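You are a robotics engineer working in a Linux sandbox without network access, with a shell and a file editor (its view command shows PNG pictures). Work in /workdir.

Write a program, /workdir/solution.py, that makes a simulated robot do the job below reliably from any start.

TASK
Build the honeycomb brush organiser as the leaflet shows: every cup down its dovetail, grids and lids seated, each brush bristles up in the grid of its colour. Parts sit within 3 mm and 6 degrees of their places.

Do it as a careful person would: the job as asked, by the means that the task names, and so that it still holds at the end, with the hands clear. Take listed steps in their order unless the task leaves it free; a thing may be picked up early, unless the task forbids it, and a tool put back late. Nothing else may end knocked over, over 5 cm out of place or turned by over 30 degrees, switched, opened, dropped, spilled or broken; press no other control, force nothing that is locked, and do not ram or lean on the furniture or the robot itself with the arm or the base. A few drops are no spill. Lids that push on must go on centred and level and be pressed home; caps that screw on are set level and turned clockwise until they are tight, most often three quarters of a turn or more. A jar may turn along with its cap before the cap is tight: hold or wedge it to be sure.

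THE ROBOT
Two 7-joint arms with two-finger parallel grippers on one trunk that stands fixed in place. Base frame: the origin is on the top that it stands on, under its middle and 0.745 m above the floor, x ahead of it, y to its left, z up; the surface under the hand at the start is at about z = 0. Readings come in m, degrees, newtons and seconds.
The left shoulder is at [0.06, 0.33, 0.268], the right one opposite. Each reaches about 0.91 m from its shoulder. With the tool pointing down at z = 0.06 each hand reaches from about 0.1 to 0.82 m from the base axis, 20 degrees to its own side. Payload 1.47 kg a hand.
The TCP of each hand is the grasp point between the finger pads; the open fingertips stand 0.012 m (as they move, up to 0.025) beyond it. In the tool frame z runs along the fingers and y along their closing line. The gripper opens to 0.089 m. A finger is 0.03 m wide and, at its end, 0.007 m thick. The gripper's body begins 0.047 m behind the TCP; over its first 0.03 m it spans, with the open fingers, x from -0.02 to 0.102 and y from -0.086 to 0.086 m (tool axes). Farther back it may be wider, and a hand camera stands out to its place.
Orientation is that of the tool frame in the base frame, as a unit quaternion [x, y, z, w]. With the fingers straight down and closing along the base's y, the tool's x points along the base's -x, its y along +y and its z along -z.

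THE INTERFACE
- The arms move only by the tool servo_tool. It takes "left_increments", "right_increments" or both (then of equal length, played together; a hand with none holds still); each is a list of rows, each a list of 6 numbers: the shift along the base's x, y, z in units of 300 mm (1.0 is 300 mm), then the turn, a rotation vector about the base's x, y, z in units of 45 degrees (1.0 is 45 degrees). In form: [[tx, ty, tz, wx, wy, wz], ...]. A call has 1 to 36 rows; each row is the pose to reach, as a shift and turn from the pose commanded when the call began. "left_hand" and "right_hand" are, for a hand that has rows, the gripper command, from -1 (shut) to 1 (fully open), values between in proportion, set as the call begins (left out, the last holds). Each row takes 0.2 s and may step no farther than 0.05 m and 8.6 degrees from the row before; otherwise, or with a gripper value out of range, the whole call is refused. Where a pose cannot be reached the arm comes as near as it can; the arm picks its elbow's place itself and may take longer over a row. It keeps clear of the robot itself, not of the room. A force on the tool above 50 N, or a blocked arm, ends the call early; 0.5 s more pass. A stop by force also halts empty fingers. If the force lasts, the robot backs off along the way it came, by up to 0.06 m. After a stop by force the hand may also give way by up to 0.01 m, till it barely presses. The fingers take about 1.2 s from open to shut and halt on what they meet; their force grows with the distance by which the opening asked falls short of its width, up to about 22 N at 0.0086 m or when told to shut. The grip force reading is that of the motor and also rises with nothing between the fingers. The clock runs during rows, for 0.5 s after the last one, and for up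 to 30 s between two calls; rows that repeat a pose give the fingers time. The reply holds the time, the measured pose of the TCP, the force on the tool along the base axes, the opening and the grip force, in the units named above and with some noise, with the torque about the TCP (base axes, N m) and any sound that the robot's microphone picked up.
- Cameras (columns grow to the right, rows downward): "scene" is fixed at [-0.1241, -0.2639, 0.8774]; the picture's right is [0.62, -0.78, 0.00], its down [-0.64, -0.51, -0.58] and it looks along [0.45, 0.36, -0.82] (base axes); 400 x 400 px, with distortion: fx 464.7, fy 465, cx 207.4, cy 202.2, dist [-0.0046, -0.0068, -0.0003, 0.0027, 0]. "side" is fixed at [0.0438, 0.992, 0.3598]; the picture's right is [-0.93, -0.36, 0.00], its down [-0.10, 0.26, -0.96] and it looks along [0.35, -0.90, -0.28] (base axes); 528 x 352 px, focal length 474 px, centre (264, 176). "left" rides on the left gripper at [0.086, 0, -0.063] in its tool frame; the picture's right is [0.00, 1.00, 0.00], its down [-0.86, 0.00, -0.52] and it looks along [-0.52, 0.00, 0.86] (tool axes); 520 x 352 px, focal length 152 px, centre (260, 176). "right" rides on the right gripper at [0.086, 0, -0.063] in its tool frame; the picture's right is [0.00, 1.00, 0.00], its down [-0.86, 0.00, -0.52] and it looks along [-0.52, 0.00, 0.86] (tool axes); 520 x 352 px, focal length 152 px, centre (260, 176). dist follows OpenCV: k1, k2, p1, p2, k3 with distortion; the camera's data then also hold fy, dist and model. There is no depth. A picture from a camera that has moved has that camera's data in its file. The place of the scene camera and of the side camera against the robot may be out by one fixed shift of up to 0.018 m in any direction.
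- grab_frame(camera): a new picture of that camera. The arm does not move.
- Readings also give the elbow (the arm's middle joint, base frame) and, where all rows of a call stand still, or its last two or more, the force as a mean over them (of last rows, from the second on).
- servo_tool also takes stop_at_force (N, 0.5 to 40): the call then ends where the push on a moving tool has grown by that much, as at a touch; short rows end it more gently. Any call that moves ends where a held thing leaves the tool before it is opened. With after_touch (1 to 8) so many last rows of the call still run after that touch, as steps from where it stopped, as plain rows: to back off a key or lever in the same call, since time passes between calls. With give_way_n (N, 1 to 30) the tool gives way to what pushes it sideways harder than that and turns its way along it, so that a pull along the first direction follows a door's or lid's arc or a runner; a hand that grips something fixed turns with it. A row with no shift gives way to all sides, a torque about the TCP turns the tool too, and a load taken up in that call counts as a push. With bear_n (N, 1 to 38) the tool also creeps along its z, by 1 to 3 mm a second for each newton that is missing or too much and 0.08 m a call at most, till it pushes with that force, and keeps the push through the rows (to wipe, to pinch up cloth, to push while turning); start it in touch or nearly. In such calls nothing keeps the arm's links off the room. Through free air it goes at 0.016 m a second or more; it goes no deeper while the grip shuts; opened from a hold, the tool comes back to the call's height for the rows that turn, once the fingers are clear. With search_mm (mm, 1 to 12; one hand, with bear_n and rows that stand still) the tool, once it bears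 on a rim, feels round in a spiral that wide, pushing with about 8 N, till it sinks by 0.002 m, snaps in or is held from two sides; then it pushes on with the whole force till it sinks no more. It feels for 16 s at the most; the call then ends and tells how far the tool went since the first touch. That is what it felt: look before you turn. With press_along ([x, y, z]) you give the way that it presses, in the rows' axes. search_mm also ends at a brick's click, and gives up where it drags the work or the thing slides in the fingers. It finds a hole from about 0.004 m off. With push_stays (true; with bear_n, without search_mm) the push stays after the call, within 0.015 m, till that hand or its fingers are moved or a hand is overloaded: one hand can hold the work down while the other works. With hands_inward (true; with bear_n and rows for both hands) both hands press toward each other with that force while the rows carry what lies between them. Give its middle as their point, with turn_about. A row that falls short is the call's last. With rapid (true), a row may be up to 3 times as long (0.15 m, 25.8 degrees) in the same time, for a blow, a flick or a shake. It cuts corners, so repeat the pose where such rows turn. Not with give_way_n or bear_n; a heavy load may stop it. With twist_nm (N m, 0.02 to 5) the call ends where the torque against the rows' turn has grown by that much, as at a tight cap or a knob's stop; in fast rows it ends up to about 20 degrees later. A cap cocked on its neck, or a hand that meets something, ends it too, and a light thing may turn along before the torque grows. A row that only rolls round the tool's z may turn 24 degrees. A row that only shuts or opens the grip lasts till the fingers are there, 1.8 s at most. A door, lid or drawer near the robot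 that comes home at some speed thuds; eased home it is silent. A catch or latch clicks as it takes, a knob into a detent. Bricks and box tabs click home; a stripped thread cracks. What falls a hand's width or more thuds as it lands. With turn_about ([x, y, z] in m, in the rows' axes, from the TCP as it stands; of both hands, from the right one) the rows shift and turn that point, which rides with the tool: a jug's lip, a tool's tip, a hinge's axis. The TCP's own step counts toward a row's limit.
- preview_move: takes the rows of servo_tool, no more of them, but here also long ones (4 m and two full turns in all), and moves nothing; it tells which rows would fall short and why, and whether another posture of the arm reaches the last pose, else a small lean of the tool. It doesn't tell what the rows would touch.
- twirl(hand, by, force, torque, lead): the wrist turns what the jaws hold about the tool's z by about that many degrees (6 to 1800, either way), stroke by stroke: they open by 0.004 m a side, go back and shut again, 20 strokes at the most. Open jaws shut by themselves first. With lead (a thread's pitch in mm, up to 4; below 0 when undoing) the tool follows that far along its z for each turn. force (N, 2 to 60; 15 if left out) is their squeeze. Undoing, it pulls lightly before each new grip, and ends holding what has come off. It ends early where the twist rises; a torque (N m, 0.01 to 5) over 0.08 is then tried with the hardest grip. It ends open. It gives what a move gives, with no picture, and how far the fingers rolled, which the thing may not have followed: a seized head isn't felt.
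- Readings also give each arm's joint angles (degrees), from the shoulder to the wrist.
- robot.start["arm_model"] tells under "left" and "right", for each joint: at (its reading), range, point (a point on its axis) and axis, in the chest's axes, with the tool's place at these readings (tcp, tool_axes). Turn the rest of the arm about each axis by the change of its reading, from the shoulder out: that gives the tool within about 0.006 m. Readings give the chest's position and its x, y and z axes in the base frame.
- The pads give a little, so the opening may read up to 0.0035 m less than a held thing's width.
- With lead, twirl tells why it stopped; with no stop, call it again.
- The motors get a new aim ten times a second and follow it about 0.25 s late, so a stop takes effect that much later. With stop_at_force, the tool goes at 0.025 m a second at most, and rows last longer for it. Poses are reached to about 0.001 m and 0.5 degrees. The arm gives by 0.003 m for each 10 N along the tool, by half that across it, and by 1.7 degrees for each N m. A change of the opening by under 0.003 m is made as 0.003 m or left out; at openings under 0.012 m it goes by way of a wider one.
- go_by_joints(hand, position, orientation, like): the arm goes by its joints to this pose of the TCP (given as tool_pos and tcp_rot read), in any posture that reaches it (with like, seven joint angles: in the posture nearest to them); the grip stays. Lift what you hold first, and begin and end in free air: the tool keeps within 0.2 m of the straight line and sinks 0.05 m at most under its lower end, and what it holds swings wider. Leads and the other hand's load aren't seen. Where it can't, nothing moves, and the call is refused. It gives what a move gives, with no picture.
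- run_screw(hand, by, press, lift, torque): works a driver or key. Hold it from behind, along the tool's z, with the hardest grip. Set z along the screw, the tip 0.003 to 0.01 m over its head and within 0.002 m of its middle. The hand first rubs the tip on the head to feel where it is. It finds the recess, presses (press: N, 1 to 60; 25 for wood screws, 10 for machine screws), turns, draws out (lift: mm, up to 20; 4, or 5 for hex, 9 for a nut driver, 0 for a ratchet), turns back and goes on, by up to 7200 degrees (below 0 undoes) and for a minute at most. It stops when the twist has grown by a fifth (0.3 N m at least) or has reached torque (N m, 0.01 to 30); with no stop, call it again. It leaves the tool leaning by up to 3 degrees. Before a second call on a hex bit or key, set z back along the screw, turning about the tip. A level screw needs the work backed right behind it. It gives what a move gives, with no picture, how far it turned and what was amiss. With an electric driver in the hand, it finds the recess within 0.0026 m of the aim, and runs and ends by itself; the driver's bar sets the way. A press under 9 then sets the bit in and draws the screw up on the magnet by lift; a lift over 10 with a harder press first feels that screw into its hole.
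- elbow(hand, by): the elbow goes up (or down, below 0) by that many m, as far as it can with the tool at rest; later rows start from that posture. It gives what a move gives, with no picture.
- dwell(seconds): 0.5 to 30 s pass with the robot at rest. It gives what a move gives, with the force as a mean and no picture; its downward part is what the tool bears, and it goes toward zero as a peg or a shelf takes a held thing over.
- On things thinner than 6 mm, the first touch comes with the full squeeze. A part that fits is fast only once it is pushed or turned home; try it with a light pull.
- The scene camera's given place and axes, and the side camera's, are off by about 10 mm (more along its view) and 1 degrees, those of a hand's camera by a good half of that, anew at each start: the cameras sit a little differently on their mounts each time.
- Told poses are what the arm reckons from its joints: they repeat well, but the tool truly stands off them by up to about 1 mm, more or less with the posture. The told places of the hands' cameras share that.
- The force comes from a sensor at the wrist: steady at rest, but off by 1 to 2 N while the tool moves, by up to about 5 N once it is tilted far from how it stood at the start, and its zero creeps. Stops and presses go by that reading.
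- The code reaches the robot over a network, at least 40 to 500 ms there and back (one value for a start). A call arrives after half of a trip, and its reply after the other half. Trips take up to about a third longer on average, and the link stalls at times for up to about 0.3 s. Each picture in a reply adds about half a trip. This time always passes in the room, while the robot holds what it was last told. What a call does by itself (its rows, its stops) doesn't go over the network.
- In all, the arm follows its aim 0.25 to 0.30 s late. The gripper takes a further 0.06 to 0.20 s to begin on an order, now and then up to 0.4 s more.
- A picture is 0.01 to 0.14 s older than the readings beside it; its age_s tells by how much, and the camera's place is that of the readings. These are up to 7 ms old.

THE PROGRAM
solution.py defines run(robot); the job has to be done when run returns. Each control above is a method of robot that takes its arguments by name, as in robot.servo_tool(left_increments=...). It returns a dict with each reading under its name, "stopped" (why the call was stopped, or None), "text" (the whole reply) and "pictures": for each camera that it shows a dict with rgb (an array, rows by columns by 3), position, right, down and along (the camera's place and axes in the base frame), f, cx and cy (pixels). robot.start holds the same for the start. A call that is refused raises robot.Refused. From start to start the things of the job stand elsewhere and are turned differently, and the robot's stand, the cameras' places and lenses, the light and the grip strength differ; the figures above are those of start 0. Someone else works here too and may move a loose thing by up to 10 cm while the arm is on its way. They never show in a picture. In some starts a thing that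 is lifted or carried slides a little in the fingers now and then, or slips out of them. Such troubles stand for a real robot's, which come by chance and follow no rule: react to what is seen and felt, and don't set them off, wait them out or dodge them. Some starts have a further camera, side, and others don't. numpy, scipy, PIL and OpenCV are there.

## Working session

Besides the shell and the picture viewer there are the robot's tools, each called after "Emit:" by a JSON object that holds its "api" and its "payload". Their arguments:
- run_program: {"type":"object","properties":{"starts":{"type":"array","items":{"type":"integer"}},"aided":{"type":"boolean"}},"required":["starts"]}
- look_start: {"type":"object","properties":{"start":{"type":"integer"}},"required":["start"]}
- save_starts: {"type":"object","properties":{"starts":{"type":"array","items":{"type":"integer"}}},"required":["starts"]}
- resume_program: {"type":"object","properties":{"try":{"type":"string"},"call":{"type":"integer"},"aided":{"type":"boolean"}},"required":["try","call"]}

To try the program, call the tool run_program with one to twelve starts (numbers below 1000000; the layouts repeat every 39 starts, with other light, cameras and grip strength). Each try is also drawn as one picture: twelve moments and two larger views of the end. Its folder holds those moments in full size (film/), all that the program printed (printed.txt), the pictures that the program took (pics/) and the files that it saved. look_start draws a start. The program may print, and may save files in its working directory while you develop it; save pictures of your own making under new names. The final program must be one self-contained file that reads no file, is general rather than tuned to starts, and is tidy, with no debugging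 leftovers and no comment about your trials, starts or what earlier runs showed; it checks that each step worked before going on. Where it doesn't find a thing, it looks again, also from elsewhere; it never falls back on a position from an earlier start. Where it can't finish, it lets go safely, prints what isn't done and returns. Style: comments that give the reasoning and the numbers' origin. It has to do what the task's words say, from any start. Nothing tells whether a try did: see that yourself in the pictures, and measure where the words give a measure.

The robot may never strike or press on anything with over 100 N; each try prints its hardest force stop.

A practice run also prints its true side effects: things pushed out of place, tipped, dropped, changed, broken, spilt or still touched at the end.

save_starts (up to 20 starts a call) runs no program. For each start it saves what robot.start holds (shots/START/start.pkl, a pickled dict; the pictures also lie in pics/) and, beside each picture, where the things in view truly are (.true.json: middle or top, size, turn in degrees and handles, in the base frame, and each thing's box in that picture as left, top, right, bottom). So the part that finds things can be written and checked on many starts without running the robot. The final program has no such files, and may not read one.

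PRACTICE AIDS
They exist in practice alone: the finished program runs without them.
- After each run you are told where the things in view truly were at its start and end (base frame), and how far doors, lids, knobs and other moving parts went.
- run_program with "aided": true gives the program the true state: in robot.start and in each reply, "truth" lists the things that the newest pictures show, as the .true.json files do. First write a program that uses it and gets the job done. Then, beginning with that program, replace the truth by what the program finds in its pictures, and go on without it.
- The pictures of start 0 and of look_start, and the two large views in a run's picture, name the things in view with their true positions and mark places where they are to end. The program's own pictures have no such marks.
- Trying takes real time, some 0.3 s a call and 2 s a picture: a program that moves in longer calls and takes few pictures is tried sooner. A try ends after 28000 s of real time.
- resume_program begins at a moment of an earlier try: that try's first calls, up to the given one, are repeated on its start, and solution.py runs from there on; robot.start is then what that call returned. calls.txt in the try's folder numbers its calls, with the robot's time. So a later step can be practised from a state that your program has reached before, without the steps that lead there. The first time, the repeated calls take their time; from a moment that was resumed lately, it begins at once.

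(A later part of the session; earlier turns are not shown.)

```bash
cd /workdir && cat src/e_finding.py
```

```text
# ----------------------------------------------------------------------------
# Finding the stand, and on it the true place of a hand's camera.
# ----------------------------------------------------------------------------
STAND = SHAPES["stand"]
HUB_MARKS = STAND.marks[STAND.marks[:, 2] > HUB_TOP - 1e-4]
SIXTH_TURNS = [rotation((0, 0, yaw)) for yaw in range(0, 60, 10)]
# The support of a true fit lies between 0.45 and 0.9. That of a false one is about 0.25, and up to 0.5 as a search's best.
REFUTED, PLAUSIBLE, FOUND = 0.35, 0.4, 0.55
GLINT = {"warm": 0.65, "copper": 0.75}      # knobs and ferrules glint, and show their colour in only this share of views


def like_turn(place, model, period=60):
    """Of a symmetric thing's equal poses, the one turned most like the model."""
    turn = bearing(place[:3, :3].T @ model[:3, 0])
    return place @ spin(z=turn - wrap(turn, period))


def find_stand(views, middle, radius, others=(), slack=(8, 8, 8, 1, 1, 8)):
    """The stand within radius of middle, or None. By default it may seem sunk or aslant, as it
    does to a camera that is not yet calibrated."""
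    places = lattice((-radius, -radius, 0), (radius, radius, 0), 0.0025) + (*middle[:2], 0)
    scores, turns = search(lambda view, turn: HUB_MARKS, SIXTH_TURNS, places, views, 1.0)
    fits = [refine(STAND, pose(places[k], SIXTH_TURNS[turns[k]]), views, others, slack, WIDE + NARROW)
            for k in peaks(scores, places, 0.015, 2 + int(radius / 0.02))]
    return max((fit for fit in fits if fit.support > FOUND and fit.seen > 30), key=lambda fit: fit.support, default=None)


def find_moved(shape, place, views, others):
    """The stand with what is built on it, within 0.12 m and 60 degrees of place; or None."""
    places = lattice((-0.12, -0.12, 0), (0.12, 0.12, 0), 0.003) + place[:3, 3]
    turns = [rotation((0, 0, yaw)) @ place[:3, :3] for yaw in range(-60, 61, 5)]
    marks = shape.edges(UP)
    marks = marks[(marks[:, 2] > 0.05) & (np.abs(marks[:, 5]) < 0.1) & ~shape.hides(UP, marks[:, :3])]     # the rims
    scores, best = search(lambda view, turn: marks[::len(marks) // 200 + 1], turns, places, views, 1.0)
    fits = [refine(shape, pose(places[k], turns[best[k]]), views, others, ON_TABLE) for k in peaks(scores, places, 0.015, 6)]
    return max((fit for fit in fits if fit.support > FOUND - 0.1), key=lambda fit: fit.support, default=None)


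def hand_alone(views):
    """A camera's pictures in one, each pixel at its brightest: the black fingers stay, and the room washes out."""
    blend = copy.copy(views[0])
    blend.rgb, blend.fields, blend.blur = np.max([view.rgb for view in views], axis=0), {}, None
    return blend


def calibrate(arm, sightings, stand, stand_slack):
    """Find how the camera sits on its mount from (view, the stand's pose by that view alone).

    Gives the fit of the stand, which may shift and turn on the table by about stand_slack.
    """
    # The unknowns: the camera's shift and turn, with the mounts' stated scatter; the stand's; the error in the arm's height.
    slack = np.array([6, 6, 12, 0.7, 0.7, 0.7, stand_slack, stand_slack, stand_slack, 1.5])
    corners = np.array([(*corner, z) for corner in hexagon(FLAT)[::2] for z in (PLATE_TOP, HUB_TOP)])
    seen = [apply(inverse(view.camera) @ like_turn(place, stand), corners) for view, place in sightings]
    views = [view for view, _ in sightings]

    def moved(x):
        return stand @ nudge((x[6], x[7], 0, 0, 0, x[8]))

    def lens(view, x):
        return lifted(view.told @ nudge(x), x[9] / 1000)

    def misfit(x):
        gaps = [apply(lens(view, x), points) - apply(moved(x), corners) for view, points in zip(views, seen)]
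        return np.concatenate([np.ravel(gaps) / 0.002, x / slack])

    # First make the single sightings agree, which brings the edges within reach; then fit the edges.
    rough = optimize.least_squares(misfit, np.zeros(len(slack)), loss="soft_l1").x
    # On the stand, 0.25 m off, a shift by 4 mm looks like a turn by 1 degree. The fingers, 0.1 m off, tell the two apart.
    fingers = [(hand_alone(views), finger_outline(arm.gap), lambda x: inverse(arm.mount @ nudge(rough + x)))]
    for spans, near in ((WIDE, []), ((8, 6) + WIDE, fingers), (NARROW, fingers)):
        arm.correct(nudge(rough), rough[9] / 1000)
        terms = [(view, view.visible_edges(STAND, moved(rough)),
                  lambda x, view=view: inverse(lens(view, rough + x)) @ moved(rough + x)) for view in views]
        rough = rough + adjust(terms + near, slack, spans)
    arm.correct(nudge(rough), rough[9] / 1000)
    return judge(STAND, moved(rough), views)


# ----------------------------------------------------------------------------
# Finding the other things.
# ----------------------------------------------------------------------------
def nearest(views, point, most, within=0.42):
    """The views that have point in the picture from close by."""
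    ranked = sorted(views, key=lambda view: -view.nearness(point))
    return [view for view in ranked if np.linalg.norm(view.camera[:3, 3] - point) < within
            and view.colour_votes(point, "white")][:most]


def find_leaflet(views):
    """The leaflet leans back by 30 degrees on an easel, somewhere along the back of the table."""
    shape, places = SHAPES["leaflet"], lattice((0.42, 0.0, 0), (0.6, 0.44, 0), 0.004)
    turns = [rotation((0, 0, yaw)) @ rotation((0, 30, 0)) for yaw in range(-14, 15, 2)]
    scores, best = search(lambda view, turn: shape.marks[::2], turns, places, views)
    k = scores.argmax()
    fit = refine(shape, pose(places[k], turns[best[k]]), views, slack=(3, 3, 1, 0.3, 0.5, 1), pivot=np.eye(4))
    return fit if fit.support > 0.35 else None      # its thin lines bear less than a body's edges


def find_table_edge(views, start, end):
    """Where an edge of the table's top crosses the line from start to end, about square to it; or None."""
    places = lattice((*start, 0), (*end, 0), 0.004)
    marks = np.array([(0, y, 0, 0, 1, 0, 1) for y in np.arange(-0.1, 0.1, 0.004)])
    turns = [rotation((0, 0, bearing(places[-1] - places[0]) + yaw)) for yaw in range(-6, 7, 2)]
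    scores, _ = search(lambda view, turn: marks, turns, places, views)
    return places[scores.argmax()] if scores.max() > 0.22 else None     # the wood's grain and soft shadows score less


def attitudes(tilts, step, rolls):
    """Turns that tilt a thing's axis by each of tilts, toward all sides, step degrees apart."""
    return [rotation((0, 0, side)) @ rotation((0, tilt, 0)) @ rotation((0, 0, roll)) for tilt in tilts
            for side in np.linspace(0, 360, max(1, round(360 * np.sin(np.radians(tilt)) / step)), endpoint=False)
            for roll in rolls]


def ways_to_rest(kind, fallen):
    """How a cup or cover may lie. Each way is the height of a point on its axis, the heights above the
    table at which that point may be, the part's turns, and colours that have to show near that point."""
    paint, colour = SHAPES[kind].paint, COLOUR[kind]
    standing = attitudes((0, 14), 14, range(0, 60, 10))     # one foot on the board's edge tilts a part
    if kind in CUPS:
        height = CUP_HEIGHT[kind]
        if fallen:
            ball = UP * height / 2 + 0.015 * np.vstack([np.eye(3), -np.eye(3)])
            return [(height / 2, np.arange(0.026, 0.058, 0.004), attitudes((30, 45, 60, 75, 90), 10, (0, 30)), {colour: ball})]
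        return [(height, height + np.array([0.001, BOARD_TOP - 0.001, PLATE_TOP]), standing, paint)]
    if not fallen:
        return [(LID_TOP, np.arange(0.012, 0.025, 0.004), standing, paint)]
    # A fallen cover may lie on the organiser, stand on edge, or rest on its knob and an edge of its plate.
    paint, rolls = {**paint, colour: 0.4 * paint[colour]}, range(0, 60, 15)
    return [(LID_TOP, np.arange(0.012, 0.125, 0.004), attitudes((0, 15, 30, 50), 16, rolls), paint),
            (LID_TOP, np.arange(0.024, 0.038, 0.004), attitudes((70, 90), 16, rolls), paint),
            (0, 0.025 + np.array([0, BOARD_TOP]), attitudes([141], 9, [0]), {colour: paint[colour] * (1, 1, 0)})]


def colour_share(views, points, colour):
    """How much of points (places by points by 3) has the colour, over the views that show them."""
    agree, total, points = np.zeros(len(points)), 0.05, np.ascontiguousarray(points.swapaxes(0, 1), np.float32)
    for view in views:
        votes, near = view.colour_votes(points, colour), view.nearness(points[0])
        agree, total = agree + (votes > 0).mean(axis=0) * near, total + (votes != 0).mean(axis=0) * near
    return agree / total


def likeness(kind, place, views, others):
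    """How well the worst of a part's colours shows where it should; 1 if none of it is in sight."""
    shares = []
    for colour, points in SHAPES[kind].paint.items():
        if colour != "warm" or tilt_of(place) < 110:    # a cover on its back hides its knob
            colour = "warm" if colour == "copper" and lies(place) else colour   # seen square on, a ferrule glints
            points = apply(place, points)
            votes = np.concatenate([view.colour_votes(points, colour)[view.shows(points, others)] for view in views])
            shares.append(((votes > 0).sum() + 0.5) / ((votes != 0).sum() + 0.5) / GLINT.get(colour, 1))
    return min(shares)


def has_other_colour(kind, place, views, others):
    """Whether a brush's handle shows more of the other brushes' colour than of its own."""
    lead = 0
    for view in views if kind in BRUSHES else ():
        points = apply(place, SHAPES[kind].paint[COLOUR[kind]])
        purple, dark = ((view.colour_votes(points, colour) > 0) & view.shows(points, others) for colour in ("purple", "black"))
        lead += purple.sum() - (dark & ~purple).sum()       # in shade, purple is as dark as black
    return lead > 0 if kind == "black brush" else lead < 0


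def fitting_shape(kind):
    """Loose cups are fitted without their rail, whose side is judged afterwards."""
    return PLAIN_CUPS.get(kind, SHAPES[kind])


def guesses(kind, fallen, *search_terms):
    """Rough poses at which the pictures suggest a part of this kind."""
    if kind in BRUSHES:
        return brush_guesses(kind, fallen, *search_terms)
    return [place for way in ways_to_rest(kind, fallen) for place in body_guesses(kind, fallen, way, *search_terms)]


def body_guesses(kind, fallen, way, views, low, high, ruled_out, most):
    """The likeliest poses of a cup or cover that rests in one way, between the corners low and high."""
    shape, (anchor, heights, turns, paint) = fitting_shape(kind), way
    step = 0.004 if fallen and kind in CUPS else 0.003
    cells = {}
    for height in heights:
        places = lattice((*low, height), (*high, height), step)
        for colour, points in paint.items():
            places = places[colour_share(views, places[:, None] + points - UP * anchor, colour) > 0.45 * GLINT.get(colour, 1)]
        for place in places[~ruled_out(places)]:
            cells.setdefault(tuple(place // 0.07), []).append(place)
    found = []
    # Which edges are in sight, and where an outline runs, is worked out once for each cell of places.
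    for places in map(np.array, cells.values()):
        middle = places.mean(axis=0)

        def marks_for(view, turn):
            eye = turn.T @ (view.camera[:3, 3] - middle) + UP * anchor
            marks = shape.edges(eye)
            marks = marks[np.abs(marks[:, 2] - anchor) < (0.03 if kind in CUPS and not fallen else 0.07)]
            return marks[~shape.hides(eye, marks[:, :3])] - (0, 0, anchor, 0, 0, 0, 0)

        scores, best = search(marks_for, turns, places, nearest(views, middle, 4))
        found += [(scores[k], *places[k], best[k]) for k in peaks(scores, places, 0.012, 3)]
    found = np.array(found).reshape(-1, 5)
    return [pose(found[k, 1:4], turns[int(found[k, 4])]) @ shift(z=-anchor)
            for k in peaks(found[:, 0], found[:, 1:4], 0.012, most)]


def brush_guesses(kind, fallen, views, low, high, ruled_out, most):
    """The same for a brush: a straight rod of the handle's colour that runs into a ferrule."""
    anchor, colour = 0.085, COLOUR[kind]
    axes = np.array([turn[:, 2] for turn in attitudes(range(0, 101, 5) if fallen else [0], 5, [0])])
    found = [np.zeros((0, 7))]
    for height in np.arange(0.005, 0.13, 0.003) if fallen else [anchor + BOARD_TOP]:
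        places = lattice((*low, height), (*high, height), 0.003 if fallen else 0.002)
        places = places[colour_share(views, places[:, None], colour) > (0.6 if fallen else 0.4)]
        places = places[~ruled_out(places)]
        above_table = axes[np.minimum(height - axes[:, 2] * anchor, height + axes[:, 2] * 0.07) > -0.002]
        for some in np.array_split(places, len(places) * len(above_table) // 30000 + 1):
            rods = np.hstack([np.repeat(some, len(above_table), axis=0), np.tile(above_table, (len(some), 1))])
            for along, shade in ((-0.02, colour), (0.018, colour), (np.mean(FERRULE) - anchor, "warm")):
                rods = rods[colour_share(views, (rods[:, :3] + along * rods[:, 3:])[:, None], shade) > 0.4]
            score, total = np.zeros(len(rods)), np.full(len(rods), 2.0)
            for view in views if len(rods) else ():
                aside = np.cross(rods[:, 3:], rods[:, :3] - view.camera[:3, 3])
                aside *= HANDLE / np.linalg.norm(aside, axis=1, keepdims=True)
                marks = np.stack([np.column_stack([along * rods[:, 3:] + side * aside, rods[:, 3:], np.ones(len(rods))])
                                  for along in np.linspace(-0.03, 0.05, 8) for side in (-1, 1)], axis=1)
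                agreement, weight = sweep(view, marks, rods[:, :3], 1.0)
                score, total = score + agreement * view.nearness(rods[:, :3]), total + weight * view.nearness(rods[:, :3])
            found.append(np.column_stack([score / total, rods]))
    found = np.vstack(found)
    return [pose(found[k, 1:4], turn_onto(UP, found[k, 4:])) @ shift(z=-anchor)
            for k in peaks(found[:, 0], found[:, 1:4], 0.012, most)]


def either_end(kind, place):
    """A cup's pose, and that of one that takes up the same room with foot and mouth exchanged."""
    return place, place @ shift(z=CUP_HEIGHT[kind]) @ spin(x=180)


def look_alikes(kind, place):
    """Poses that a rough search cannot tell from place."""
    if kind in CUPS:
        return [end @ spin(z=roll) for end in either_end(kind, place) for roll in range(0, 60, 15 if lies(place) else 60)]
    return [place, place @ spin(z=60)] if "grid" in kind else [place]


def polished(kind, place, views, others):
    """A part fitted once more. A middling fit may have stuck with only one end
    of the part right: it is tried again, with either end swung aside by 10 mm."""
    shape = fitting_shape(kind)
    fits = [refine(shape, place, views, others, spans=NARROW)]
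    if REFUTED < fits[0].support < FOUND + 0.1:
        for end, lean in itertools.product((0, 2 * shape.middle[2]), polygon(np.degrees(0.005 / shape.reach), 4)):
            fits.append(refine(shape, place @ shift(z=end) @ spin(*lean) @ shift(z=-end), views, others))
    return max(fits, key=lambda fit: fit.support + 0.03 * (fit is fits[0]))


def best_fit(kind, place, views, others):
    """The best of the look-alikes; a toppled cup more likely leans mouth up, which settles a near tie."""
    shape = fitting_shape(kind)
    views = nearest(views, apply(place, shape.middle), 6)
    fits = [refine(shape, alike, views, others) for alike in look_alikes(kind, place)]
    fit = max(fits, key=lambda fit: fit.support + 0.02 * fit.pose[2, 2])
    fit = polished(kind, fit.pose, views, others)
    fit.likeness = 0
    if views and not has_other_colour(kind, fit.pose, views, others):
        fit.likeness = likeness(kind, fit.pose, views, others)
    return fit


def rail_votes(kind, place, view, others):
    """For each of a cup's six sides, how much the picture speaks for the rail being there.

    Edges that a rail would show count for it where they are found, and against it where not.
    """
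    votes = []
    for side in range(0, 360, 60):
        trial = place @ spin(z=side)
        fit = judge(RAIL_ALONE, trial, [view], [(PLAIN_CUPS[kind], place), *others])
        votes.append((fit.support - REFUTED) * fit.seen)
    return np.array(votes)


def mouth_vote(kind, place, view, others):
    """The same for the cup's mouth being where its pose says. A mouth has 0.2 to 0.75 of its rim's
    brightness, while a foot is as bright in its middle as at its edge."""
    rings = np.vstack([polygon(MOUTH / 2, 6), polygon((MOUTH + FLAT) / 2, 6)])
    points = apply(place, [(*point, CUP_HEIGHT[kind] + 0.0005) for point in rings])
    shown, tones = view.shows(points, others).reshape(2, 6), view.tones_at(points).mean(axis=1).reshape(2, 6)
    if shown.sum(axis=1).min() < 4 or angle_between(view.camera[:3, 3] - points[0], place[:3, 2]) > 72:
        return 0.0
    middle, rim = (np.median(ring[seen]) ** 2 for ring, seen in zip(tones, shown))
    return np.clip(50 * (0.77 - middle / rim), -12, 12) * np.sqrt(view.nearness(points[0]))


# ----------------------------------------------------------------------------
# A part in the fingers: it can shift along the pads and pivot between them.
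# ----------------------------------------------------------------------------
def knocked_poses(shape, view, expected, pads):
    """Rough poses of a held part that a knock has pushed up the fingers or turned right round between them."""
    anchor, grip = pads[:3, 3], expected @ pads
    places = apply(grip, lattice((-0.02, 0, -0.035), (0.02, 0, 0.02), 0.0015))
    turns = [(grip @ spin(y=pivot) @ inverse(pads))[:3, :3] for pivot in range(-110, 111, 4)]

    def marks_for(view, turn):
        eye = turn.T @ (view.camera[:3, 3] - grip[:3, 3]) + anchor
        marks = shape.edges(eye)
        return marks[~shape.hides(eye, marks[:, :3])] - (*anchor, 0, 0, 0, 0)

    scores, best = search(marks_for, turns, places, [view], 1.0)
    return [pose(places[k], turns[best[k]]) @ shift(*-anchor) for k in peaks(scores, places, 0.004, 12)]


def fit_held(shape, view, tool, roll):
    """Fit a cup or cover that was taken with the tool at this pose in its frame. Tells also whether it has slid.

    A knob lets its cover turn by roll degrees or so.
    """
    expected, pads = view.tool @ inverse(tool), tool @ shift(z=0.015)

    def best_of(starts):
        fits = [refine(shape, start, [view], (), (2, 0.7, 2, 0.7, 5, roll), WIDE + NARROW, pads) for start in starts]
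        return max(fits, key=lambda fit: fit.support * min(fit.seen, 30), default=Fit(expected, 0, 0))

    fit = refine(shape, expected, [view], (), (1.7, 0.7, 0.7, 0.7, 1.5, roll), WIDE, pads)
    slid = best_of(lifted(expected @ pads @ nudge((along, 0, 0, 0, pivot, 0)) @ inverse(pads), -drop)     # by its weight
                   for along, drop, pivot in itertools.product((-5, 0, 5), (0, 0.005, 0.01, 0.015), (-12, 0, 12)))
    log("  free", "%.2f > %.2f %d" % (fit.support, slid.support, slid.seen), diff(inverse(view.tool) @ expected @ pads, inverse(view.tool) @ slid.pose @ pads)) #DEV
    if max(fit.support, slid.support) < FOUND - 0.1:
        knocked = best_of(knocked_poses(shape, view, expected, pads))
        log("  wide", "%.2f %d" % (knocked.support, knocked.seen), diff(inverse(view.tool) @ expected @ pads, inverse(view.tool) @ knocked.pose @ pads)) #DEV
        slid = knocked if knocked.support > FOUND and knocked.seen > 30 else slid   # among so many, only a good fit counts
    return (slid, True) if slid.support > max(fit.support + 0.1, PLAUSIBLE) else (fit, False)


def tones_along(view, place, heights, aside=0.0):
    """The picture's tones at these heights of a rod, or that far beside it."""
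    across = unit(np.cross(place[:3, 2], view.camera[:3, 3] - place[:3, 3]))
    return view.tones_at(apply(place, np.outer(heights, UP)) + aside * across)


def ferrule_shift(view, place):
    """By how much a held brush's ferrule begins higher than its pose says: where the colour turns warm."""
    heights = FERRULE[0] + np.arange(-0.035, 0.015, 0.00025)
    red, _, blue = sum(tones_along(view, place, heights, aside) for aside in (-0.0025, 0, 0.0025)).T
    seen = heights[20 + np.convolve((red - blue) / (red + blue), np.repeat([1, -1], 20), "valid").argmax()]
    eye = apply(inverse(place), view.camera[:3, 3])
    return seen + (eye[2] - seen) * HANDLE / np.hypot(*eye[:2]) - FERRULE[0]    # that edge is on the rod's near side


def tip_shift(view, place):
    """The same for the handle's end; or None if it does not stand out from all that is round it."""
    heights = np.arange(0.08, -0.05, -0.00025)
    tones = [tones_along(view, place, heights, aside) for aside in (0, -0.0065, 0.0065)]
    core, left, right = np.linalg.norm(tones - np.median(tones[0][heights > 0.05], axis=0), axis=2)
    # Against the handle's own tone, its shading stays under 30, a grid of its colour under 65, the table near 120.
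    first = np.argmax((core > 32) & (heights < 0.05))
    contrast = core[first:first + 20].max()
    if not first or contrast < 65:
        return None
    end = first - 8 + np.argmax(core[first - 8:] > contrast / 2)
    if min(np.median(side[end - 32:end]) for side in (left, right)) < 65:
        return None
    return heights[end] + 0.0005    # a rounded end, seen aslant, looks half a millimetre longer


def fit_held_brush(shape, view, tool):
    """A held brush slides and pivots in a plane with the camera, where its outline shows neither.
    The ferrule's edge tells the one and the tip the other. Gives the pose and tip_shift."""
    pivot = pose(UP * 0.122, tool[:3, :3])
    place = refine(shape, view.tool @ inverse(tool), [view], (), (0.01, 1, 0.01, 1, 0.01, 1), WIDE, pivot).pose
    slide = ferrule_shift(view, place)
    if abs(slide) > 0.002:      # below that, the height at which it was taken is the surer
        place = place @ shift(z=slide)
    tip, eye = tip_shift(view, place), view.camera[:3, 3]
    log("  brush slide %.1f tip" % (slide * 1000), tip and round(tip * 1000, 1)) #DEV
    if tip is not None:
        sight = unit(apply(place, UP * tip) - eye)
        place = max((place @ pivot @ spin(y=angle) @ inverse(pivot) for angle in np.arange(-25, 25, 0.1)),
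                    key=lambda turned_so: unit(turned_so[:3, 3] - eye) @ sight)
    return place, tip
```

```bash
cd /workdir && cat src/f_world.py && cat src/d_arm.py
```

```text
# ----------------------------------------------------------------------------
# What is where.
# ----------------------------------------------------------------------------
DEBUG = False #DEV
def log(*a): print("%.0f" % getattr(globals().get("DEV"), "t", 0), *a) #DEV
def diff(a, b): return "d(%.1f %.1f %.1f|%.1f %.1f %.1f)" % (*((b[:3, 3] - a[:3, 3]) * 1000), *rotvec_of(b[:3, :3] @ a[:3, :3].T)) #DEV
def truly(thing): return DEV.truly(thing) if hasattr(globals().get("DEV"), "f") else "" #DEV
def show(a): return "(%.3f %.3f %.3f y%.0f t%.0f)" % (*a[:3, 3], yaw_of(a), tilt_of(a)) #DEV
KIT = {"black brush": 3, "purple brush": 3, "tall": 2, "low": 2, "medium": 2, "purple grid": 1, "black grid": 1, "lid": 4}
SURE = 10       # votes: a rail or a mouth in full view earns about that much from one picture
TABLE = (0.08, -0.46), (0.6, 0.82)      # the part of the table that the hands work on
NEAREST_WALL = 0.68                     # the table is too deep for the wall to be nearer


class Thing:
    def __init__(self, kind, place, shape=None):
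        self.kind, self.pose, self.shape = kind, place, shape or SHAPES[kind]
        self.votes = np.zeros((2, 6))   # of a cup: for either end as its mouth, and each side as its rail's
        self.rested = []                # the poses in which it has been put down
        self.slot = None                # once it is built in

    @property
    def middle(self):
        return apply(self.pose, self.shape.middle)

    def fills(self, points, margin=0.0):
        """Which points lie in the room that it takes up; for the leaflet and the rack, or within margin of that."""
        x, y, z = apply(inverse(self.pose), points).T
        if self.kind == "leaflet":
            return (x > -0.005 - margin) & (np.abs(y) < 0.22)
        if self.kind == "rack":
            return np.all(np.abs([x, y, z]).T < self.shape.skin.max(axis=0) + margin, axis=1)
        radius = 0.012 if self.kind in BRUSHES else 0.032
        return (np.hypot(x, y) < radius) & (z > -0.003) & (z < 2 * self.shape.middle[2] + 0.002)

    @property
    def skin(self):
        return apply(self.pose, self.shape.skin)

    @property
    def in_doubt(self):
        return self.kind in CUPS and self.votes.flat[1:].max() > -SURE

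    def weigh(self, views, others):
        """Add what the views say about a cup's mouth and rail, and give it the likeliest of its twelve poses."""
        ends = either_end(self.kind, self.pose)
        for view in views:
            self.votes += [rail_votes(self.kind, end, view, others) + mouth_vote(self.kind, end, view, others) for end in ends]
        end, side = divmod(self.votes.argmax(), 6)
        self.pose = ends[end] @ spin(z=60 * side)
        # No pose is ever ruled out by more than a few good pictures can make up for.
        votes = np.maximum(self.votes - self.votes.max(), -3 * SURE)
        self.votes = np.array([np.roll(votes[end], -side), np.roll(votes[1 - end], side)])


class World:
    def __init__(self, keep_link):
        self.keep_link = keep_link      # a short call, so that the link to the robot is not silent through a long search
        self.things = []
        self.stand = self.rack = None
        self.wall, self.table_end = NEAREST_WALL, TABLE[1][1]
        self.bare = np.zeros((0, 3))    # points of the table that neither a board nor the cloth covers
        self.boards = np.zeros((0, 3))  # points within the two boards on which the parts are laid out

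    def add(self, kind, place, shape=None):
        self.things.append(Thing(kind, place, shape))
        return self.things[-1]

    def of_kind(self, *kinds):
        return [thing for thing in self.things if thing.kind in kinds]

    def loose(self, *kinds):
        return [thing for thing in self.of_kind(*(kinds or KIT)) if not thing.slot]

    def built(self):
        return [thing for thing in self.things if thing.slot]

    def bodies(self, *but):
        return [(thing.shape, thing.pose) for thing in self.things if thing not in but]

    def missing(self, kind):
        return KIT[kind] - len(self.of_kind(kind))

    def astray(self, point):
        """How far a point is outside that part of the table which the hands work on, or too near to its end."""
        return np.linalg.norm(point[:2] - np.clip(point[:2], TABLE[0], (TABLE[1][0], self.table_end - 0.08)))

    def rules_out(self, kind, points):
        """Which points cannot be amid a loose part: those within other things and, for a flat cover, those in mid-air."""
        margin = 0.008 * (kind not in BRUSHES)
        out = np.any([thing.fills(points, margin) for thing in self.things if thing.kind != "rack" or margin], axis=0)
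        if kind in COVERS:
            carriers = spatial.cKDTree(np.vstack([thing.skin for thing in self.things if thing.kind != "leaflet"]))
            out |= (points[:, 2] > BOARD_TOP + 0.032) & np.isinf(carriers.query(points, distance_upper_bound=0.03)[0])
        return out

    def seek(self, views, may_lie, point=(0, 0), within=1.0):
        """Look round a point for all parts that are missing: first standing, then, for the kinds in may_lie, fallen."""
        corners = (0, TABLE[0][1]), (self.wall - 0.03, self.table_end)      # a dropped part may roll far
        low, high = (np.clip(np.add(point[:2], reach), *corners) for reach in (-within, within))
        known, fits = list(self.things), {kind: [] for kind in KIT}
        for fallen, kind in itertools.product((False, True), KIT):
            ruled_out = functools.partial(self.rules_out, kind)
            if self.missing(kind) and (kind in may_lie or not fallen):
                self.keep_link()
                fits[kind] += [best_fit(kind, place, views, self.bodies())
                               for place in guesses(kind, fallen, views, low, high, ruled_out, 3 + 2 * self.missing(kind))]
            if DEBUG: fits[kind] and print(kind,fallen,' | '.join('%.2f %.2f %d %s%s'%(f.support,f.likeness,f.seen,show(f.pose),'X'*int(ruled_out(apply(f.pose,SHAPES[kind].middle)[None])[0])) for f in sorted(fits[kind],key=lambda f:-f.support)[:5])) #DEV
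            for fit in sorted(fits[kind], key=lambda fit: -fit.support * np.sqrt(fit.likeness)):
                # A weak fit is taken only once no fallen part explains the pictures better, and never for a
                # tipped cover: that shows so few edges that a board's corner may pass for it.
                tipped = kind in COVERS and tilt_of(fit.pose) > 40
                enough = (PLAUSIBLE + 0.02 if fallen and not tipped else FOUND) - 0.08 * (kind in BRUSHES)
                if (self.missing(kind) and fit.support > enough and fit.likeness > 0.45 and fit.seen > 25 + 35 * tipped
                        and not ruled_out(apply(fit.pose, SHAPES[kind].middle)[None])[0]):
                    self.add(kind, fit.pose)
            self.place_rack()
        # Now that it is known what hides what, fit them once more.
        for thing in self.of_kind(*KIT):
            if thing not in known:
                near, others = nearest(views, thing.middle, 6), self.bodies(thing)
                thing.pose = polished(thing.kind, thing.pose, near, others).pose
                if thing.kind in CUPS:
                    thing.weigh(near, others)

    def review(self, views):
        """Forget the loose parts that the views should show but do not."""
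        for thing in self.loose():
            near = nearest(views, thing.middle, 4, 0.33)
            fit = refine(fitting_shape(thing.kind), thing.pose, near, self.bodies(thing), spans=NARROW)
            if fit.seen > 40 and fit.support < REFUTED:
                self.things.remove(thing)

    def track_stand(self, views, search_round=False):
        """Follow the stand and all that is built on it. Tells whether the views bear it out.

        Cups swivel in their dovetails by up to 7 degrees, so the hub alone counts where enough of it shows.
        """
        built, stand = self.built(), self.stand
        whole = Compound([(thing.shape, inverse(stand.pose) @ thing.pose) for thing in built])

        def move_to(place):
            change = (like_turn(place, stand.pose) if len(built) == 1 else place) @ inverse(stand.pose)
            for thing in built:
                thing.pose = change @ thing.pose

        if search_round:
            fit = find_moved(whole, stand.pose, views, self.bodies(*built))
            if not fit:
                return False
            move_to(fit.pose)
        hub = refine(STAND, stand.pose, views, self.bodies(stand), (2, 2, 0.01, 0.01, 0.01, 2))
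        log("hub %.2f %d" % (hub.support, hub.seen), diff(stand.pose, hub.pose)) #DEV
        if hub.seen > 50 and hub.support > FOUND:
            move_to(hub.pose)
            return True
        fit = refine(whole, stand.pose, views, self.bodies(*built), (2, 2, 0.01, 0.01, 0.01, 0.01))
        log("whole %.2f %d" % (fit.support, fit.seen), diff(stand.pose, fit.pose)) #DEV
        if fit.seen < 40:       # too little of it shows to tell
            return True
        if fit.support > PLAUSIBLE and gap_between(fit.pose, stand.pose)[0] > 0.0015:    # more than the cups' play explains
            move_to(fit.pose)
        return fit.support > REFUTED

    def note_table(self, views):
        """Find the table's bounds, and tell its bare top from the boards: the rectangles round large patches of wood."""
        # The back edge, along the wall, shows on either side of the leaflet; the left end, behind the boards.
        edges = [find_table_edge(views, (0.62, y), (0.84, y)) for y in (-0.25, 0.57)]
        self.wall = min((edge[0] for edge in edges if edge is not None), default=NEAREST_WALL)
        edge = find_table_edge(views, (0.58, 0.62), (0.58, 0.96))
        self.table_end = TABLE[1][1] if edge is None else edge[1]
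        places = lattice((*TABLE[0], 0), (*TABLE[1], 0), 0.01)
        self.bare = places[(colour_share(views, places[:, None], "white") > 0.7) & (places[:, 1] < self.table_end)]
        places = lattice((*TABLE[0], BOARD_TOP), (TABLE[1][0], self.table_end, BOARD_TOP), 0.004)
        wood = places[colour_share(views, places[:, None], "warm") > 0.5]
        count, patches = csgraph.connected_components(spatial.cKDTree(wood).sparse_distance_matrix(spatial.cKDTree(wood), 0.005))
        covered = np.zeros(len(places), bool)
        for patch in np.flatnonzero(np.bincount(patches, minlength=count) > 600):     # a fifth of a board
            middle, size, yaw = cv2.minAreaRect(np.float32(wood[patches == patch, :2]))
            on_board = apply(inverse(upright((*middle, 0), yaw)), places)[:, :2]
            covered |= np.all(np.abs(on_board) < np.array(size) / 2 + 0.002, axis=1)
        self.boards = places[covered & (colour_share(views, places[:, None], "white") < 0.7)] - UP * 0.002

    def free_spots(self, *but):
        """Spots of bare table, 40 mm all round and in easy reach, those with the most room for the hand first."""
        counts = spatial.cKDTree(self.bare).query_ball_point(self.bare, 0.04, return_length=True)
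        x, y, _ = self.bare.T
        handy = (np.abs(x - 0.33) < 0.15) & (np.hypot(x - 0.06, np.abs(y) - 0.33) > 0.25)
        spots = self.bare[handy & (counts >= 0.9 * np.pi * 4 ** 2)]
        cloud = np.vstack([thing.skin for thing in self.things if thing not in but])
        room = spatial.cKDTree(cloud[:, :2]).query(spots[:, :2])[0]
        scores = (room > 0.055) * (np.minimum(room, 0.09) + 0.15 - 0.15 * np.linalg.norm(spots - self.stand.pose[:3, 3], axis=1))
        return spots[peaks(scores, spots, 0.06, 6)]

    def place_rack(self):
        """The rack is a block that stands 20 mm out round the brushes' feet."""
        feet = [thing.pose[:2, 3] for thing in self.loose(*BRUSHES)
                if tilt_of(thing.pose) < 10 and np.linalg.norm((thing.pose - self.stand.pose)[:2, 3]) > 0.09]
        if len(feet) >= 5:
            middle, size, yaw = cv2.minAreaRect(np.float32(feet))
            x, y = np.array(size) / 2 + 0.021
            self.rack = self.rack or self.add("rack", None, SHAPES["lid"])
            self.rack.pose = upright((*middle, 0), yaw)
            self.rack.shape = prism_shape(rectangle(-x, x, -y, y), 0, RACK_TOP, 0.005)


# ----------------------------------------------------------------------------
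# The arms.
# ----------------------------------------------------------------------------
class Setback(Exception):
    """A step did not work; the job looks again and tries anew."""


class Unreachable(Setback):
    """The arm cannot get there in the posture chosen."""


class Blocked(Unreachable):
    """The arm has met something on its way."""


def hand_pose(place, camera_side, pitch=0.0):
    """The tool pointing down, its camera toward the heading camera_side; pitch lifts the camera's side."""
    return pose(place, rotation((0, 0, camera_side)) @ rotation((180, 0, 0)) @ rotation((0, pitch, 0)))


def between(a, b, share):
    return pose(a[:3, 3] + (b[:3, 3] - a[:3, 3]) * share,
                rotation(rotvec_of(b[:3, :3] @ a[:3, :3].T) * share) @ a[:3, :3])


class Arm:
    def __init__(self, robot, name):
        self.robot, self.name = robot, name
        model = robot.start["arm_model"][name]
        chest = pose(robot.start["chest position"], np.array(robot.start["chest axes"]).T)
        self.zero, self.limits = np.array(model["at"]), np.array(model["range"])
        self.points = apply(chest, model["point"])
        self.axes = np.array([unit(chest[:3, :3] @ axis) for axis in model["axis"]])
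        self.home = chest @ pose(model["tcp"], Rotation.from_matrix(np.array(model["tool_axes"]).T).as_matrix())
        self.shoulder = self.points[0]
        self.held = self.grasp = None
        self.take(robot.start)
        self.correct(np.eye(4), 0.0)
        # A camera's told place on its hand is steady, but may lie 3 mm off the drawn one.
        self.mount = pose(apply(inverse(self.told), robot.start["pictures"][name]["position"]), MOUNT[:3, :3])

    def correct(self, camera_error, height_error):
        """Allow for how the camera sits on its mount, and for the hand's being higher than the arm tells."""
        self.camera_error, self.height_error = camera_error, height_error
        self.aim = self.tool

    @property
    def tool(self):
        return lifted(self.told, self.height_error)

    def take(self, reply):
        self.told = pose(reply[self.name + "_tool_pos"], Rotation.from_quat(reply[self.name + "_tcp_rot"]).as_matrix())
        self.joints = np.array(reply[self.name + "_joint angles"], float)
        self.gap = reply[self.name + "_finger_gap"]
        self.force = np.array(reply[self.name + "_wrist_force"]) #DEV
        return reply["stopped"]

    # Kinematics, used to choose postures and to foresee where the links pass.
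    def forward(self, joints):
        """The tool's pose, and a point on each joint's axis with that axis."""
        turn, offset, points, axes = np.eye(3), np.zeros(3), [], []
        for point, axis, angle in zip(self.points, self.axes, joints - self.zero):
            points.append(turn @ point + offset)
            axes.append(turn @ axis)
            turn = turn @ rotation(axis * angle)
            offset = points[-1] - turn @ point
        return pose(offset, turn) @ self.home, np.array(points), np.array(axes)

    def links(self, joints):
        """The tool's pose, and points along the middle of foot and upper arm, and of forearm and wrist."""
        tool, points, axes = self.forward(joints)
        forearm = points[4] + axes[4] * (axes[4] @ (points[3] - points[4]))
        return (tool, np.vstack([np.linspace(self.shoulder * (1, 1, 0), self.shoulder, 8), np.linspace(*points[1:3], 8)]),
                np.vstack([points[3], np.linspace(forearm, points[4], 8), tool[:3, 3] - np.outer((0.2, 0.25), tool[:3, 2])]))

    def solve(self, goal, joints):
        """Joint angles near the given ones that reach goal, with the third (the elbow's swing) kept."""
        joints, free = np.array(joints, float), [0, 1, 3, 4, 5, 6]
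        for _ in range(25):
            tool, points, axes = self.forward(joints)
            turn = cv2.Rodrigues(goal[:3, :3] @ tool[:3, :3].T)[0].ravel()
            error = np.concatenate([goal[:3, 3] - tool[:3, 3], 0.2 * turn])     # a radian counts as 0.2 m
            if np.linalg.norm(error) < 3e-4:
                return joints
            jacobian = np.vstack([np.cross(axes, tool[:3, 3] - points).T, 0.2 * axes.T])[:, free]
            step = np.degrees(jacobian.T @ np.linalg.solve(jacobian @ jacobian.T + 1e-5 * np.eye(6), error))
            joints[free] += step * min(1, 30 / np.abs(step).max())
        return None

    def allows(self, joints):
        return (joints is not None and np.all(joints > self.limits[:, 0] + 4) and np.all(joints < self.limits[:, 1] - 4)
                and joints[3] > 35)     # the elbow well short of straight

    @property
    def turned_over(self):
        return self.joints[5] < 0

    def postures(self, goal, over=False):
        """Postures that reach goal, elbow up first, then swung aside. With the wrist turned over,
        the arm reaches closest to its own foot."""
        wrist = goal[:3, 3] - 0.247 * goal[:3, 2] - self.shoulder
        if np.linalg.norm(wrist) > 0.72:
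            return
        sense, out = np.sign(self.axes[0, 2]), bearing(wrist)
        roll = -sense * (bearing(turn_onto(goal[:3, 2], -UP) @ goal[:3, 0]) - out)
        for swing in (45, -45, 20, -20) if over else (0, 25, -25, 55, -55):
            joints = self.solve(goal, [sense * out, -20, swing, 130, 180 * over, 70 - 140 * over, roll + 180 * over])
            if joints is not None and self.allows(wrap(joints)) and wrap(joints[5]) * (1 - 2 * over) > 12:
                yield wrap(joints)

    # Motion.
    def rows(self, poses):
        return [[*((p[:3, 3] - self.aim[:3, 3]) / 0.3), *(rotvec_of(p[:3, :3] @ self.aim[:3, :3].T) / 45)]
                for p in poses]

    def servo(self, poses, **options):
        try:
            stopped = self.take(self.robot.servo_tool(**{self.name + "_increments": self.rows(poses)}, **options))
        except self.robot.Refused as refusal:
            raise Setback("the %s hand's move was refused: %s" % (self.name, refusal))
        # After a stop, or short of its aim, the robot counts the next rows from about where the tool is.
        distance, angle = gap_between(self.tool, poses[-1])
        self.aim = self.tool if stopped or distance > 0.002 or angle > 1.5 else poses[-1]
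        return stopped

    def line(self, goal, speed):
        distance, angle = gap_between(self.aim, goal)
        count = int(np.clip(np.ceil(max(distance / (0.2 * speed), angle / 7)), 1, 35))
        return [between(self.aim, goal, k / count) for k in range(1, count + 1)]

    def glide(self, goal, speed=0.15):
        """Go straight through free air and come to rest."""
        for _ in range(3):
            if self.servo(self.line(goal, speed) + [goal]):
                raise Setback("the %s hand was stopped on its way" % self.name)
            if self.aim is goal:
                return
        raise Unreachable("the %s hand falls short of its goal" % self.name)

    def settle(self, goal):
        """Go to a goal close by, and make good what the tool rests off it."""
        for _ in range(2):
            if gap_between(self.tool, goal)[0] > 0.0004:
                self.aim = self.tool
                self.glide(goal, 0.03)

    def probe(self, goal, force, speed=0.025, **options):
        """Go straight until the push has grown by force. Gives the distance left to go."""
        start = self.aim
        if self.servo(self.line(goal, speed), stop_at_force=force, **options) and not options:
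            # After a touch the next rows count from the line, as far along as the tool got.
            way = goal[:3, 3] - start[:3, 3]
            self.aim = between(start, goal, (self.tool[:3, 3] - start[:3, 3]) @ way / (way @ way))
        return gap_between(self.tool, goal)[0]

    def can_follow(self, poses):
        return "would fall short" not in self.robot.preview_move(**{self.name + "_increments": self.rows(poses)})["text"]

    def swing(self, goal, joints, splits=2):
        """Go by the joints into a chosen posture; if the robot finds no way, in two halves."""
        position = goal[:3, 3] - UP * self.height_error
        try:
            reply = self.robot.go_by_joints(hand=self.name, position=position.tolist(), like=joints.tolist(),
                                            orientation=Rotation.from_matrix(goal[:3, :3]).as_quat().tolist())
        except self.robot.Refused as refusal:
            if not splits:
                raise Unreachable("the %s arm cannot swing there: %s" % (self.name, refusal))
            halfway = (self.joints + joints) / 2
            self.swing(self.forward(halfway)[0], halfway, splits - 1)
            return self.swing(goal, joints, splits - 1)
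        stopped = self.take(reply)
        self.aim = self.tool if stopped or gap_between(self.tool, goal)[0] > 0.003 else goal
        if stopped and "left the tool" in stopped:
            raise Setback("the %s hand has lost its part" % self.name)
        if stopped:
            raise Blocked("the %s arm was stopped in its swing" % self.name)

    def set_gap(self, width):
        self.servo([self.aim], **{self.name + "_hand": float(np.clip(2 * width / FULL_OPENING - 1, -1, 1))})

    def look(self):
        # The tool rests up to 1 mm off its aim. Counting the next rows from where it is cancels that.
        self.aim = self.tool
        return View(self.robot.grab_frame(camera=self.name)["pictures"][self.name], self)
```

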